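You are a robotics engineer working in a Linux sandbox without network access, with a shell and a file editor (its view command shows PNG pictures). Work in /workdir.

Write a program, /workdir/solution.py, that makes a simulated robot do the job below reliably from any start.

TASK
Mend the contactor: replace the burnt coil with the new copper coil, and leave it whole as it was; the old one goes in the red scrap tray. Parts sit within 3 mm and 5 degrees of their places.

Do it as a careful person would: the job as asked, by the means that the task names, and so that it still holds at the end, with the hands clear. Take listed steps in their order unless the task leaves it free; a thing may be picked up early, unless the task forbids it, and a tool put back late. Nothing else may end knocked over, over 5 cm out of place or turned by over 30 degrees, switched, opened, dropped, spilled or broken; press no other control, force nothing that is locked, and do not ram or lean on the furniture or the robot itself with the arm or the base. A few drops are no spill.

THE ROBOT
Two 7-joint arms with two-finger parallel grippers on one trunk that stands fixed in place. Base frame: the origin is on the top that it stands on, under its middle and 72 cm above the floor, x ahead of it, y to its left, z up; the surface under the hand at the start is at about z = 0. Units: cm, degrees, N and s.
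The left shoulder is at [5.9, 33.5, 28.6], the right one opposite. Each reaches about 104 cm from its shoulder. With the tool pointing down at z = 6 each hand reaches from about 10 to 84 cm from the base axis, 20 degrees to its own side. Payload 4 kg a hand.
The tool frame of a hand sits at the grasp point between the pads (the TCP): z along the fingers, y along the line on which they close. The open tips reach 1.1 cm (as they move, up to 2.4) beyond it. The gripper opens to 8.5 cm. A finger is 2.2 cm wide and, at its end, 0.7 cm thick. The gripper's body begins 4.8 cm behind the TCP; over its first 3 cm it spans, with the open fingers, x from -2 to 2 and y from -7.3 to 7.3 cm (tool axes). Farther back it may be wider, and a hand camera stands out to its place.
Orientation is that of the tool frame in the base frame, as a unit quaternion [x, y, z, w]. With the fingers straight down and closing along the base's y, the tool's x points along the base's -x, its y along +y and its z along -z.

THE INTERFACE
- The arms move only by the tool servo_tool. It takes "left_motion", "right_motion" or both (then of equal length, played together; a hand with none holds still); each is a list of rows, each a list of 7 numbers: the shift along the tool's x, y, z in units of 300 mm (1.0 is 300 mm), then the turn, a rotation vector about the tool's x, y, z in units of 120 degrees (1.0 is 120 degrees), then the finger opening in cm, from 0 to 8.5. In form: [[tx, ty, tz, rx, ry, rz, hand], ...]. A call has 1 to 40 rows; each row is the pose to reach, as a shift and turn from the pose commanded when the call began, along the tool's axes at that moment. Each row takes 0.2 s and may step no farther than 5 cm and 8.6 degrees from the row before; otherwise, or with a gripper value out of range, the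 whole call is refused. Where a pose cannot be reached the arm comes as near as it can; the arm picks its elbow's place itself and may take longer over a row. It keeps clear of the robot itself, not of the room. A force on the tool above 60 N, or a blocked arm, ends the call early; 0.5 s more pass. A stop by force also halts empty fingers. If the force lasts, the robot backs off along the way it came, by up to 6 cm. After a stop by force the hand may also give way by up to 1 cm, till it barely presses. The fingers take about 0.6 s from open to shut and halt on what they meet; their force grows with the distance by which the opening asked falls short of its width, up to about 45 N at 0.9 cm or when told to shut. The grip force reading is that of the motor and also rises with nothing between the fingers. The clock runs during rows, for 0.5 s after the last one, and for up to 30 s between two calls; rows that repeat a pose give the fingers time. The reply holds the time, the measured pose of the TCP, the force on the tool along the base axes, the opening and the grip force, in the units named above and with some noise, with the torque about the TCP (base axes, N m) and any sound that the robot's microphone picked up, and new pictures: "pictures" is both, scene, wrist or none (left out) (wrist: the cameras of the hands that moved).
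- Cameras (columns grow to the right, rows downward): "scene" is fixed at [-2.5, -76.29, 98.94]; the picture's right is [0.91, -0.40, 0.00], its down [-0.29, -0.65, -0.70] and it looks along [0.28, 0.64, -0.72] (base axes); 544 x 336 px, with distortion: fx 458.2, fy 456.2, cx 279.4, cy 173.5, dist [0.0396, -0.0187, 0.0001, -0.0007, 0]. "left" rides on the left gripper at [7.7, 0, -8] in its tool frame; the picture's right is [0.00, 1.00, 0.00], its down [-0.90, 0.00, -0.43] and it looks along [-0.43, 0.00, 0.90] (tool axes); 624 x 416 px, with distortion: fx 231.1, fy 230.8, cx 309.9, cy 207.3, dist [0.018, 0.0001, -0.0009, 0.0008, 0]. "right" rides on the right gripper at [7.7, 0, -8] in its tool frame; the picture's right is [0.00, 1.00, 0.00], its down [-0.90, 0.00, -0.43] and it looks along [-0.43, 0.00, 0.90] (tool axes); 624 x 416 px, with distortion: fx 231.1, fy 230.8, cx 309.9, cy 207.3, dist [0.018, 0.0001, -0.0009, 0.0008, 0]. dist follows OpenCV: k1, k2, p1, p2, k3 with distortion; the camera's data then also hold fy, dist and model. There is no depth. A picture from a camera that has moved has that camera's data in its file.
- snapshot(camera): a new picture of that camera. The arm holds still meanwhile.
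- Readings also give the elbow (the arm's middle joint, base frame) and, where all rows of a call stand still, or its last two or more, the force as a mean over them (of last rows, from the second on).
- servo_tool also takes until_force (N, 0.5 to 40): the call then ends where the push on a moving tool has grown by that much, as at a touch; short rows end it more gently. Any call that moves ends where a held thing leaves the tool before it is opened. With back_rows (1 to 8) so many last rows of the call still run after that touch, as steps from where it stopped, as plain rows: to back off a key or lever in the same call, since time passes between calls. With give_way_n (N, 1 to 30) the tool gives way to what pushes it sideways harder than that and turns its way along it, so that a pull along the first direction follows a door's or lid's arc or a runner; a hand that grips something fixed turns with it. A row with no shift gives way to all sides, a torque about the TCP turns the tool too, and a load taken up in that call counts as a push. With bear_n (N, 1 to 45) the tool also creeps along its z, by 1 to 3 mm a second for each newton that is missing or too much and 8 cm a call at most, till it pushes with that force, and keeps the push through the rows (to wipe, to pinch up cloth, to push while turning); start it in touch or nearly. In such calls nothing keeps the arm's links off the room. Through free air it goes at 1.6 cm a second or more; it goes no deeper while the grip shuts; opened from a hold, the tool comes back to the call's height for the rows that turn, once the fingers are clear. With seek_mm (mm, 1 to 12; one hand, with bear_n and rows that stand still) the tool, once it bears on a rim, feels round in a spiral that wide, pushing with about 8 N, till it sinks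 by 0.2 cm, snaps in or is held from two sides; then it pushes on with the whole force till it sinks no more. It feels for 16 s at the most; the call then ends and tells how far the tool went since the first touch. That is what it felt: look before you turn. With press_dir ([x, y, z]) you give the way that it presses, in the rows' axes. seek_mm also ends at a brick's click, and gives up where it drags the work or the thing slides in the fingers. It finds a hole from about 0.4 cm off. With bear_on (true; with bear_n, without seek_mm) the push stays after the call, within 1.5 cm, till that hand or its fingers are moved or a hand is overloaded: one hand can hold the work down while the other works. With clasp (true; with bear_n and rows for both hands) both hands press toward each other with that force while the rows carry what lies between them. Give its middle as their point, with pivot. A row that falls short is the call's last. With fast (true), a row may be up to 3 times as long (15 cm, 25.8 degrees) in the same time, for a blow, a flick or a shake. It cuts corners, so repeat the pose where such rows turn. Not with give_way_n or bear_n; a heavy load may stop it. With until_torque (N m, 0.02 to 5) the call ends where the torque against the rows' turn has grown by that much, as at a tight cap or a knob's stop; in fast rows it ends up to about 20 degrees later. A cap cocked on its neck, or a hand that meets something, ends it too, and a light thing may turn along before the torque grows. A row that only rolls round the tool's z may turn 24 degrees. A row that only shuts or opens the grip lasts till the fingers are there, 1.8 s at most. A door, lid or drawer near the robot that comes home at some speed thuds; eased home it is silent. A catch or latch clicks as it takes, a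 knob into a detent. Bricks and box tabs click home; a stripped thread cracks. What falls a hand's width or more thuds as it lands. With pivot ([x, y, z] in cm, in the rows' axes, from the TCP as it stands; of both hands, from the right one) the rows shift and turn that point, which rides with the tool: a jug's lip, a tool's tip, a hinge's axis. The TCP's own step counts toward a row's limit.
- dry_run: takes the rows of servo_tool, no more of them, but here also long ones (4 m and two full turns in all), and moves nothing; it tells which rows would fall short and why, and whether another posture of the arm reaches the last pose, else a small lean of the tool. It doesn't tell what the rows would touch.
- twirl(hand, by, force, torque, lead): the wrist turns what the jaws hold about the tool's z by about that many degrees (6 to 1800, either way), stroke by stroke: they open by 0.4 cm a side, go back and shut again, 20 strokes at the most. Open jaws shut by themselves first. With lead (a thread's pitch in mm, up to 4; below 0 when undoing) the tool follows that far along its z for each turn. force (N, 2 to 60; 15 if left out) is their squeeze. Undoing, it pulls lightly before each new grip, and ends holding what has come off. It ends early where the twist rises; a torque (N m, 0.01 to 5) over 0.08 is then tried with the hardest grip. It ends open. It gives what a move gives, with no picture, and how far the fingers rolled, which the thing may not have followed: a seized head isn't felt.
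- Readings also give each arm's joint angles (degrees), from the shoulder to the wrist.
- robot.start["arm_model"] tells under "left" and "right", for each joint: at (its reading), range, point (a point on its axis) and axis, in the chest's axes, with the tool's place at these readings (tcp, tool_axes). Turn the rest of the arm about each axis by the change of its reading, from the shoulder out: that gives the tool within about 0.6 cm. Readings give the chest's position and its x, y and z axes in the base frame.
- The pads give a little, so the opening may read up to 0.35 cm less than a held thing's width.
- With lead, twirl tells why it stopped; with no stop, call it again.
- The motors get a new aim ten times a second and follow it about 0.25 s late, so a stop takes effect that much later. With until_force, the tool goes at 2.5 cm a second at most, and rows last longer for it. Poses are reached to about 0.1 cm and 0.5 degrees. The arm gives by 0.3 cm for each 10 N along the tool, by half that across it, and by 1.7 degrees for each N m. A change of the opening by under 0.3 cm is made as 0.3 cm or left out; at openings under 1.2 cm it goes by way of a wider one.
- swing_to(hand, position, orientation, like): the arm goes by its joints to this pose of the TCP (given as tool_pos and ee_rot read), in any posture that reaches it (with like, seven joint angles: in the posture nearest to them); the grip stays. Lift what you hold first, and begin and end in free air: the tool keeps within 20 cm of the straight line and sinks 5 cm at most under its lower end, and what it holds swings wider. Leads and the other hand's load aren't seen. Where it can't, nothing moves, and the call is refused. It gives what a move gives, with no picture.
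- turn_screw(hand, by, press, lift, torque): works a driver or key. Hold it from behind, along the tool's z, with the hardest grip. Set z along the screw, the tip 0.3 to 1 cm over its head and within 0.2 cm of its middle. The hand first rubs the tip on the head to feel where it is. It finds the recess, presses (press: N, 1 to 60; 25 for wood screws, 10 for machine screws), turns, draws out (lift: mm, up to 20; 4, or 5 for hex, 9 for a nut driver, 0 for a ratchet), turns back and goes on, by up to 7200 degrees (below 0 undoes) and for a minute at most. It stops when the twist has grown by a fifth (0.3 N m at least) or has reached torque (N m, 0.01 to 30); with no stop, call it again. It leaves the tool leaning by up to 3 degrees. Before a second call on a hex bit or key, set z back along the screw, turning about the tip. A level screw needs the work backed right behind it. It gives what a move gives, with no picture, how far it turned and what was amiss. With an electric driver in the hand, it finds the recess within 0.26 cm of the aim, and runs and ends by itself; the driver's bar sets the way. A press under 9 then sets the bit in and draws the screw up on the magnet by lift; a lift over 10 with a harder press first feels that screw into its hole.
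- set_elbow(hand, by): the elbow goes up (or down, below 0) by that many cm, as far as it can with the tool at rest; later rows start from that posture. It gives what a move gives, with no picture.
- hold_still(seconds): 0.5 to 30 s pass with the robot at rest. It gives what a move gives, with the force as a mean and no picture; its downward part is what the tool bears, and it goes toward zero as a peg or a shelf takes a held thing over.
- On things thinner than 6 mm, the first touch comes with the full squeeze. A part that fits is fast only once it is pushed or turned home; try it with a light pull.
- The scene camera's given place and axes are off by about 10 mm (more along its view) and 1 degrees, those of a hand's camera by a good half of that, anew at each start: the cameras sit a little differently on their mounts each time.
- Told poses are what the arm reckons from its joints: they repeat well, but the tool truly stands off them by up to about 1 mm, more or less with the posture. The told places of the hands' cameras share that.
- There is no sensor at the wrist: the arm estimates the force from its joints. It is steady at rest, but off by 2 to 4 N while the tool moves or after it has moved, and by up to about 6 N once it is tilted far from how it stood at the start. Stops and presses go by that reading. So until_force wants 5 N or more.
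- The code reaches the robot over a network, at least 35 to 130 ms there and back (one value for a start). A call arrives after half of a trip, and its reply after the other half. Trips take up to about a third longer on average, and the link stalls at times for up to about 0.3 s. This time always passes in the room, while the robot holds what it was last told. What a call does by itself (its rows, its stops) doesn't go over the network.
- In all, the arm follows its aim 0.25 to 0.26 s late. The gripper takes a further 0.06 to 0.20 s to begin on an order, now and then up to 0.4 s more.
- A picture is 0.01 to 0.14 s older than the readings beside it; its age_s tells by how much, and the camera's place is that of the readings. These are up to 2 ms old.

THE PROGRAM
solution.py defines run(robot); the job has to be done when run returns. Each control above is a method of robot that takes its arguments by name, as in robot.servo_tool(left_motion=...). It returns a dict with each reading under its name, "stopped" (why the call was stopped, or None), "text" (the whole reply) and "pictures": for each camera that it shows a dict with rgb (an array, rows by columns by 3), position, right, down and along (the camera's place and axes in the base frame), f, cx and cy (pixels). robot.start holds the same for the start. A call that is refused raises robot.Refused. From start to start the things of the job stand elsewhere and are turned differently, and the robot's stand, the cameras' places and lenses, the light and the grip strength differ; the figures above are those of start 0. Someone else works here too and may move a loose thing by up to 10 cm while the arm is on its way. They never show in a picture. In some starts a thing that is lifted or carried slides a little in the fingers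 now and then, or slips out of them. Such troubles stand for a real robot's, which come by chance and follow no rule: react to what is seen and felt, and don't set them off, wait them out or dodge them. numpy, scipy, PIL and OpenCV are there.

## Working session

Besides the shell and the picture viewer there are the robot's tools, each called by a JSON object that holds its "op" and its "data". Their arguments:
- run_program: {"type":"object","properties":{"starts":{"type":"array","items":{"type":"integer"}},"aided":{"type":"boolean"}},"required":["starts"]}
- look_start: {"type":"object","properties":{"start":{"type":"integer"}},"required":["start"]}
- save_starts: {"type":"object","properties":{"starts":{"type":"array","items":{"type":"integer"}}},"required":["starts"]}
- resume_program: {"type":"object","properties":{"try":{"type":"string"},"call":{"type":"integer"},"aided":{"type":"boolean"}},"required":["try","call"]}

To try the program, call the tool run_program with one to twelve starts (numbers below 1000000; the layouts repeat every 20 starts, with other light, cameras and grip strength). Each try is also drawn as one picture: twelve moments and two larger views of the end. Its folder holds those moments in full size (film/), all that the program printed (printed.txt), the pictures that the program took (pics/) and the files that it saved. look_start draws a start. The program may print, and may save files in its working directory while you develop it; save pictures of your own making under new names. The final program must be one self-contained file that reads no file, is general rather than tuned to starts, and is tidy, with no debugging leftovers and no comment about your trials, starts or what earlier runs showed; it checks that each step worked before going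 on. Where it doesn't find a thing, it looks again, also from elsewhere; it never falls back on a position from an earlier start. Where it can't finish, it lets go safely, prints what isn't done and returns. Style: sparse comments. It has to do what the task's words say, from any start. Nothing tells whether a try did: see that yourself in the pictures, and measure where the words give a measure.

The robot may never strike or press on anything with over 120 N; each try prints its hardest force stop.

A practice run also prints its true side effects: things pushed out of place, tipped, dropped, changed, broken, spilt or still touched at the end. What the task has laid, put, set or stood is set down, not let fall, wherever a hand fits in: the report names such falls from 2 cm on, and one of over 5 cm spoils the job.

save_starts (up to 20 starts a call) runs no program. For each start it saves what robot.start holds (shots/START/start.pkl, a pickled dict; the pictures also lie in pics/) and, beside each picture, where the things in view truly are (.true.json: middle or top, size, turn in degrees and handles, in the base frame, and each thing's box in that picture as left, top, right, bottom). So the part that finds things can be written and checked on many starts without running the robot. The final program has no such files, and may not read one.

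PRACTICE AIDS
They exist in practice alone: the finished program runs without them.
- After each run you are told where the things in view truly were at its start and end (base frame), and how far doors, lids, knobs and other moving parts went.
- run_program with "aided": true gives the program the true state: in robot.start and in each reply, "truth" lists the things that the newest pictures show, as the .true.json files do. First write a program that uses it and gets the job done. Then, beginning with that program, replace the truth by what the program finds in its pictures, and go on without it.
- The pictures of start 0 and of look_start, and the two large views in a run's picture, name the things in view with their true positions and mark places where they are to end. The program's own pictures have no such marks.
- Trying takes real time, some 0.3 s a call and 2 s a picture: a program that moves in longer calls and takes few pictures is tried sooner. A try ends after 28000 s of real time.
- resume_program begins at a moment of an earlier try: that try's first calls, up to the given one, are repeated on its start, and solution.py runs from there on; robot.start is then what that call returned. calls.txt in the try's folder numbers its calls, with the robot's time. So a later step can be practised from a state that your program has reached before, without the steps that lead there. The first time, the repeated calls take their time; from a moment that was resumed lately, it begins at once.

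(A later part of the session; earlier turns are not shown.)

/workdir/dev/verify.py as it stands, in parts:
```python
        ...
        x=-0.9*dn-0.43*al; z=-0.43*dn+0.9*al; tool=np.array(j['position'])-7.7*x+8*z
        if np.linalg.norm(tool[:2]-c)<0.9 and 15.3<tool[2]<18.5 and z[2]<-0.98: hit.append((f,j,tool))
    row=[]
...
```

{"op": "run_program", "data": {"starts": [1012,1013,1014,1015,1016,1017,1018,1019,2002,2006,2013,2019]}}

```text
start 1012: the program ran to its end; ended at 376 s after 208 calls; force stops 0; side effects: none; picture: runs/028_start1012/film.png
truly, at the start (base frame, cm): new copper coil middle [24.6, 32.8, 2.5], turned -66.0 degrees; contactor head middle [25.3, 15.0, 8.0], turned -90.0 degrees; red scrap tray top [27.8, -10.0, 1.3], turned -90.0 degrees; contactor leaflet middle [51.9, 16.3, 13.3], turned -93.0 degrees; contactor base middle [25.3, 15.0, 3.3], turned -90.0 degrees; repair kit board middle [25.8, 15.0, 0.5], turned -90.0 degrees; red scrap tray middle [27.8, -10.0, 2.0], turned -90.0 degrees
truly, at the end (base frame, cm): contactor head middle [25.3, 15.1, 8.0], turned -90.0 degrees; burnt coil middle [27.9, -9.9, 2.9], turned -90.0 degrees; red scrap tray top [27.8, -10.0, 1.3], turned -90.0 degrees
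Done: the new coil is in, the contactor is closed and the burnt coil is in the scrap tray.

start 1013: the program ran to its end; ended at 412 s after 217 calls; force stops 0; side effects: none; picture: runs/028_start1013/film.png
truly, at the start (base frame, cm): new copper coil middle [34.4, 24.9, 2.5], turned 136.0 degrees; contactor head middle [25.3, 0.0, 8.0], turned -90.0 degrees; red scrap tray top [27.8, -25.0, 1.3], turned -90.0 degrees; contactor leaflet middle [50.4, 6.4, 13.3], turned -89.0 degrees; contactor base middle [25.3, 0.0, 3.3], turned -90.0 degrees; repair kit board middle [25.8, 0.0, 0.5], turned -90.0 degrees; red scrap tray middle [27.8, -25.0, 2.0], turned -90.0 degrees
truly, at the end (base frame, cm): contactor head middle [25.3, 0.0, 8.0], turned -90.0 degrees; burnt coil middle [27.8, -24.9, 2.9], turned -90.0 degrees; red scrap tray top [27.8, -25.0, 1.3], turned -90.0 degrees; red scrap tray middle [27.8, -25.0, 2.0], turned -90.0 degrees
Done: the new coil is in, the contactor is closed and the burnt coil is in the scrap tray.

start 1014: the program ran to its end; ended at 457 s after 257 calls; force stops 0; side effects: none; picture: runs/028_start1014/film.png
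truly, at the start (base frame, cm): new copper coil middle [29.4, 22.1, 2.5], turned -62.0 degrees; contactor head middle [35.3, 10.0, 8.0], turned -90.0 degrees; red scrap tray top [37.8, -15.0, 1.3], turned -90.0 degrees; red scrap tray middle [37.8, -15.0, 2.0], turned -90.0 degrees; contactor leaflet middle [61.2, 10.8, 13.3], turned -87.0 degrees; contactor base middle [35.3, 10.0, 3.3], turned -90.0 degrees; repair kit board middle [35.8, 10.0, 0.5], turned -90.0 degrees
truly, at the end (base frame, cm): contactor head middle [35.3, 10.0, 8.0], turned -90.0 degrees; burnt coil middle [37.8, -15.0, 2.9], turned -90.0 degrees; red scrap tray top [37.8, -15.0, 1.3], turned -90.0 degrees
Setback: the spring slipped out of the fingers.
Setback: the spring slipped out of the fingers.
Done: the new coil is in, the contactor is closed and the burnt coil is in the scrap tray.

start 1015: the program ran to its end; ended at 360 s after 195 calls; force stops 0; side effects: none; picture: runs/028_start1015/film.png
truly, at the start (base frame, cm): new copper coil middle [36.5, 27.9, 2.5], turned -158.0 degrees; contactor head middle [35.3, 15.0, 8.0], turned -90.0 degrees; red scrap tray top [37.8, -10.0, 1.3], turned -90.0 degrees; red scrap tray middle [37.8, -10.0, 2.0], turned -90.0 degrees; contactor base middle [35.3, 15.0, 3.3], turned -90.0 degrees; contactor leaflet middle [60.8, 12.2, 13.3], turned -90.0 degrees; repair kit board middle [35.8, 15.0, 0.5], turned -90.0 degrees
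truly, at the end (base frame, cm): contactor head middle [35.3, 15.0, 8.0], turned -90.0 degrees; burnt coil middle [37.9, -10.0, 2.9], turned -90.0 degrees; red scrap tray top [37.8, -10.0, 1.3], turned -90.0 degrees
Done: the new coil is in, the contactor is closed and the burnt coil is in the scrap tray.

start 1016: the program ran to its end; ended at 458 s after 247 calls; force stops 0; side effects: none; picture: runs/028_start1016/film.png
truly, at the start (base frame, cm): new copper coil middle [24.0, 25.7, 2.5], turned 101.0 degrees; contactor head middle [30.3, 5.0, 8.0], turned -90.0 degrees; red scrap tray top [32.8, -20.0, 1.3], turned -90.0 degrees; contactor leaflet middle [55.3, 12.4, 13.3], turned -90.0 degrees; red scrap tray middle [32.8, -20.0, 2.0], turned -90.0 degrees; contactor base middle [30.3, 5.0, 3.3], turned -90.0 degrees; repair kit board middle [30.8, 5.0, 0.5], turned -90.0 degrees
truly, at the end (base frame, cm): contactor head middle [30.3, 5.0, 8.0], turned -90.0 degrees; burnt coil middle [32.8, -20.0, 2.9], turned -90.0 degrees; red scrap tray top [32.8, -20.0, 1.3], turned -90.0 degrees; red scrap tray middle [32.8, -20.0, 2.0], turned -90.0 degrees
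Setback: the head is not where it was.
Done: the new coil is in, the contactor is closed and the burnt coil is in the scrap tray.

start 1017: the program ran to its end; ended at 344 s after 193 calls; force stops 0; side effects: none; picture: runs/028_start1017/film.png
truly, at the start (base frame, cm): new copper coil middle [30.5, 19.0, 2.5], turned -4.0 degrees; contactor head middle [30.3, 5.0, 8.0], turned -90.0 degrees; red scrap tray top [32.8, -20.0, 1.3], turned -90.0 degrees; red scrap tray middle [32.8, -20.0, 2.0], turned -90.0 degrees; contactor leaflet middle [56.6, 9.9, 13.3], turned -90.0 degrees; contactor base middle [30.3, 5.0, 3.3], turned -90.0 degrees; repair kit board middle [30.8, 5.0, 0.5], turned -90.0 degrees
truly, at the end (base frame, cm): contactor head middle [30.3, 5.0, 8.0], turned -90.0 degrees; burnt coil middle [32.9, -20.0, 2.9], turned -90.0 degrees; red scrap tray top [32.8, -20.0, 1.3], turned -90.0 degrees; red scrap tray middle [32.8, -20.0, 2.0], turned -90.0 degrees
Done: the new coil is in, the contactor is closed and the burnt coil is in the scrap tray.

start 1018: the program ran to its end; ended at 350 s after 199 calls; force stops 0; side effects: none; picture: runs/028_start1018/film.png
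truly, at the start (base frame, cm): new copper coil middle [27.1, 19.0, 2.5], turned -109.0 degrees; contactor head middle [30.3, 0.0, 8.0], turned -90.0 degrees; red scrap tray top [32.8, -25.0, 1.3], turned -90.0 degrees; contactor leaflet middle [56.8, -3.0, 13.3], turned -92.0 degrees; red scrap tray middle [32.8, -25.0, 2.0], turned -90.0 degrees; contactor base middle [30.3, 0.0, 3.3], turned -90.0 degrees; repair kit board middle [30.8, 0.0, 0.5], turned -90.0 degrees
truly, at the end (base frame, cm): contactor head middle [30.3, 0.0, 8.0], turned -90.0 degrees; burnt coil middle [32.7, -24.9, 2.9], turned -90.0 degrees; red scrap tray top [32.8, -25.0, 1.3], turned -90.0 degrees; red scrap tray middle [32.8, -25.0, 2.0], turned -90.0 degrees
Done: the new coil is in, the contactor is closed and the burnt coil is in the scrap tray.

start 1019: the program ran to its end; ended at 329 s after 188 calls; force stops 0; side effects: none; picture: runs/028_start1019/film.png
truly, at the start (base frame, cm): new copper coil middle [30.1, 28.3, 2.5], turned 111.0 degrees; contactor head middle [25.3, 5.0, 8.0], turned -90.0 degrees; contactor leaflet middle [52.6, 12.2, 13.3], turned -89.0 degrees; contactor base middle [25.3, 5.0, 3.3], turned -90.0 degrees; repair kit board middle [25.8, 5.0, 0.5], turned -90.0 degrees; red scrap tray middle [27.8, -20.0, 2.0], turned -90.0 degrees
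truly, at the end (base frame, cm): contactor head middle [25.3, 5.0, 8.0], turned -90.0 degrees; burnt coil middle [27.8, -20.0, 2.9], turned -90.0 degrees; red scrap tray top [27.8, -20.0, 1.3], turned -90.0 degrees; red scrap tray middle [27.8, -20.0, 2.0], turned -90.0 degrees
Done: the new coil is in, the contactor is closed and the burnt coil is in the scrap tray.

start 2002: the program ran to its end; ended at 342 s after 202 calls; force stops 0; side effects: none; picture: runs/028_start2002/film.png
truly, at the start (base frame, cm): new copper coil middle [22.5, 25.9, 2.5], turned 122.0 degrees; contactor head middle [25.3, 0.0, 8.0], turned -90.0 degrees; red scrap tray top [27.8, -25.0, 1.3], turned -90.0 degrees; contactor leaflet middle [51.4, 3.7, 13.3], turned -91.0 degrees; contactor base middle [25.3, 0.0, 3.3], turned -90.0 degrees; repair kit board middle [25.8, 0.0, 0.5], turned -90.0 degrees; red scrap tray middle [27.8, -25.0, 2.0], turned -90.0 degrees
truly, at the end (base frame, cm): return spring middle [25.3, 0.1, 7.2], turned -90.0 degrees; contactor head middle [25.3, 0.1, 8.0], turned -90.0 degrees; burnt coil middle [27.8, -25.0, 2.9], turned -90.0 degrees; red scrap tray top [27.8, -25.0, 1.3], turned -90.0 degrees; red scrap tray middle [27.8, -25.0, 2.0], turned -90.0 degrees
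Done: the new coil is in, the contactor is closed and the burnt coil is in the scrap tray.

start 2006: the program ran to its end; ended at 376 s after 216 calls; force stops 0; side effects: none; picture: runs/028_start2006/film.png
truly, at the start (base frame, cm): new copper coil middle [30.5, 21.2, 2.5], turned -52.0 degrees; contactor head middle [25.3, -5.0, 8.0], turned -90.0 degrees; red scrap tray top [27.8, -30.0, 1.3], turned -90.0 degrees; contactor leaflet middle [51.6, 2.6, 13.3], turned -90.0 degrees; red scrap tray middle [27.8, -30.0, 2.0], turned -90.0 degrees; contactor base middle [25.3, -5.0, 3.3], turned -90.0 degrees; repair kit board middle [25.8, -5.0, 0.5], turned -90.0 degrees
truly, at the end (base frame, cm): contactor head middle [25.3, -5.0, 8.0], turned -90.0 degrees; burnt coil middle [27.9, -30.0, 2.9], turned -90.0 degrees; red scrap tray top [27.8, -30.0, 1.3], turned -90.0 degrees; red scrap tray middle [27.8, -30.0, 2.0], turned -90.0 degrees
Done: the new coil is in, the contactor is closed and the burnt coil is in the scrap tray.

start 2013: the program ran to its end; ended at 352 s after 199 calls; force stops 0; side effects: none; picture: runs/028_start2013/film.png
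truly, at the start (base frame, cm): new copper coil middle [34.4, 24.9, 2.5], turned 136.0 degrees; contactor head middle [25.3, 0.0, 8.0], turned -90.0 degrees; red scrap tray top [27.8, -25.0, 1.3], turned -90.0 degrees; contactor leaflet middle [50.4, 6.4, 13.3], turned -89.0 degrees; contactor base middle [25.3, 0.0, 3.3], turned -90.0 degrees; red scrap tray middle [27.8, -25.0, 2.0], turned -90.0 degrees; repair kit board middle [25.8, 0.0, 0.5], turned -90.0 degrees
truly, at the end (base frame, cm): contactor head middle [25.3, 0.0, 8.0], turned -90.0 degrees; burnt coil middle [27.8, -25.0, 2.9], turned -90.0 degrees; red scrap tray top [27.8, -25.0, 1.3], turned -90.0 degrees; red scrap tray middle [27.8, -25.0, 2.0], turned -90.0 degrees
Done: the new coil is in, the contactor is closed and the burnt coil is in the scrap tray.

start 2019: the program ran to its end; ended at 402 s after 218 calls; force stops 0; side effects: none; picture: runs/028_start2019/film.png
truly, at the start (base frame, cm): new copper coil middle [30.1, 28.3, 2.5], turned 111.0 degrees; contactor head middle [25.3, 5.0, 8.0], turned -90.0 degrees; red scrap tray top [27.8, -20.0, 1.3], turned -90.0 degrees; red scrap tray middle [27.8, -20.0, 2.0], turned -90.0 degrees; contactor base middle [25.3, 5.0, 3.3], turned -90.0 degrees; repair kit board middle [25.8, 5.0, 0.5], turned -90.0 degrees; contactor leaflet middle [52.6, 12.2, 13.3], turned -89.0 degrees; blue strap link middle [45.0, 23.5, 71.5], turned -90.0 degrees; clear guard middle [56.4, 28.5, 73.9], turned -90.0 degrees
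truly, at the end (base frame, cm): contactor head middle [25.3, 5.0, 8.0], turned -90.0 degrees; burnt coil middle [27.8, -19.9, 2.9], turned -90.0 degrees; red scrap tray top [27.8, -20.0, 1.3], turned -90.0 degrees; red scrap tray middle [27.8, -20.0, 2.0], turned -90.0 degrees
Setback: the head slipped out of the fingers.
Done: the new coil is in, the contactor is closed and the burnt coil is in the scrap tray.
```

```bash
cd /workdir; cmp solution.py dev/final_v1.py && cmp solution.py runs/028_start2019/solution.py && echo same; sed -i 's/15.3<tool\[2\]<18.5/13.7<tool[2]<18.5/' dev/verify.py; python3 dev/verify.py 028; cat runs/02[78]*/printed.txt | sort | uniq -c; grep -l slipped runs/02[78]*/printed.txt | wc -l; grep -l "not where" runs/02[78]*/printed.txt | wc -l
```

```text
same
     24 Done: the new coil is in, the contactor is closed and the burnt coil is in the scrap tray.
      3 Setback: the head is not where it was.
      4 Setback: the head slipped out of the fingers.
      1 Setback: the new coil is not where it was.
      1 Setback: the new coil slipped out of the fingers.
      1 Setback: the spring is not where it was.
      2 Setback: the spring slipped out of the fingers.
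5
5
```

View /workdir/v/a.png

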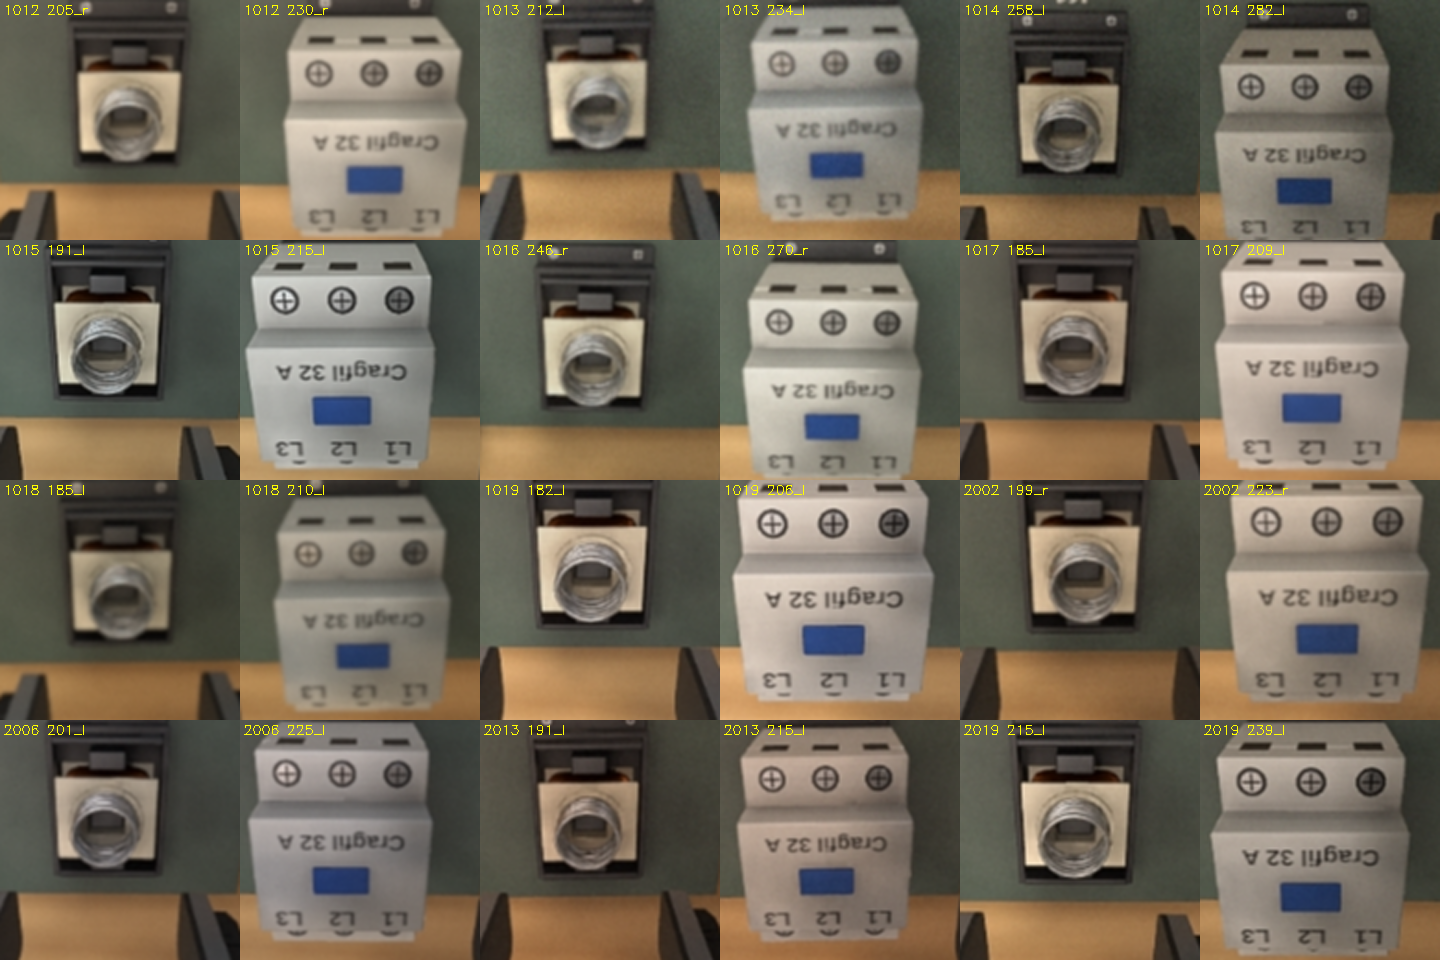

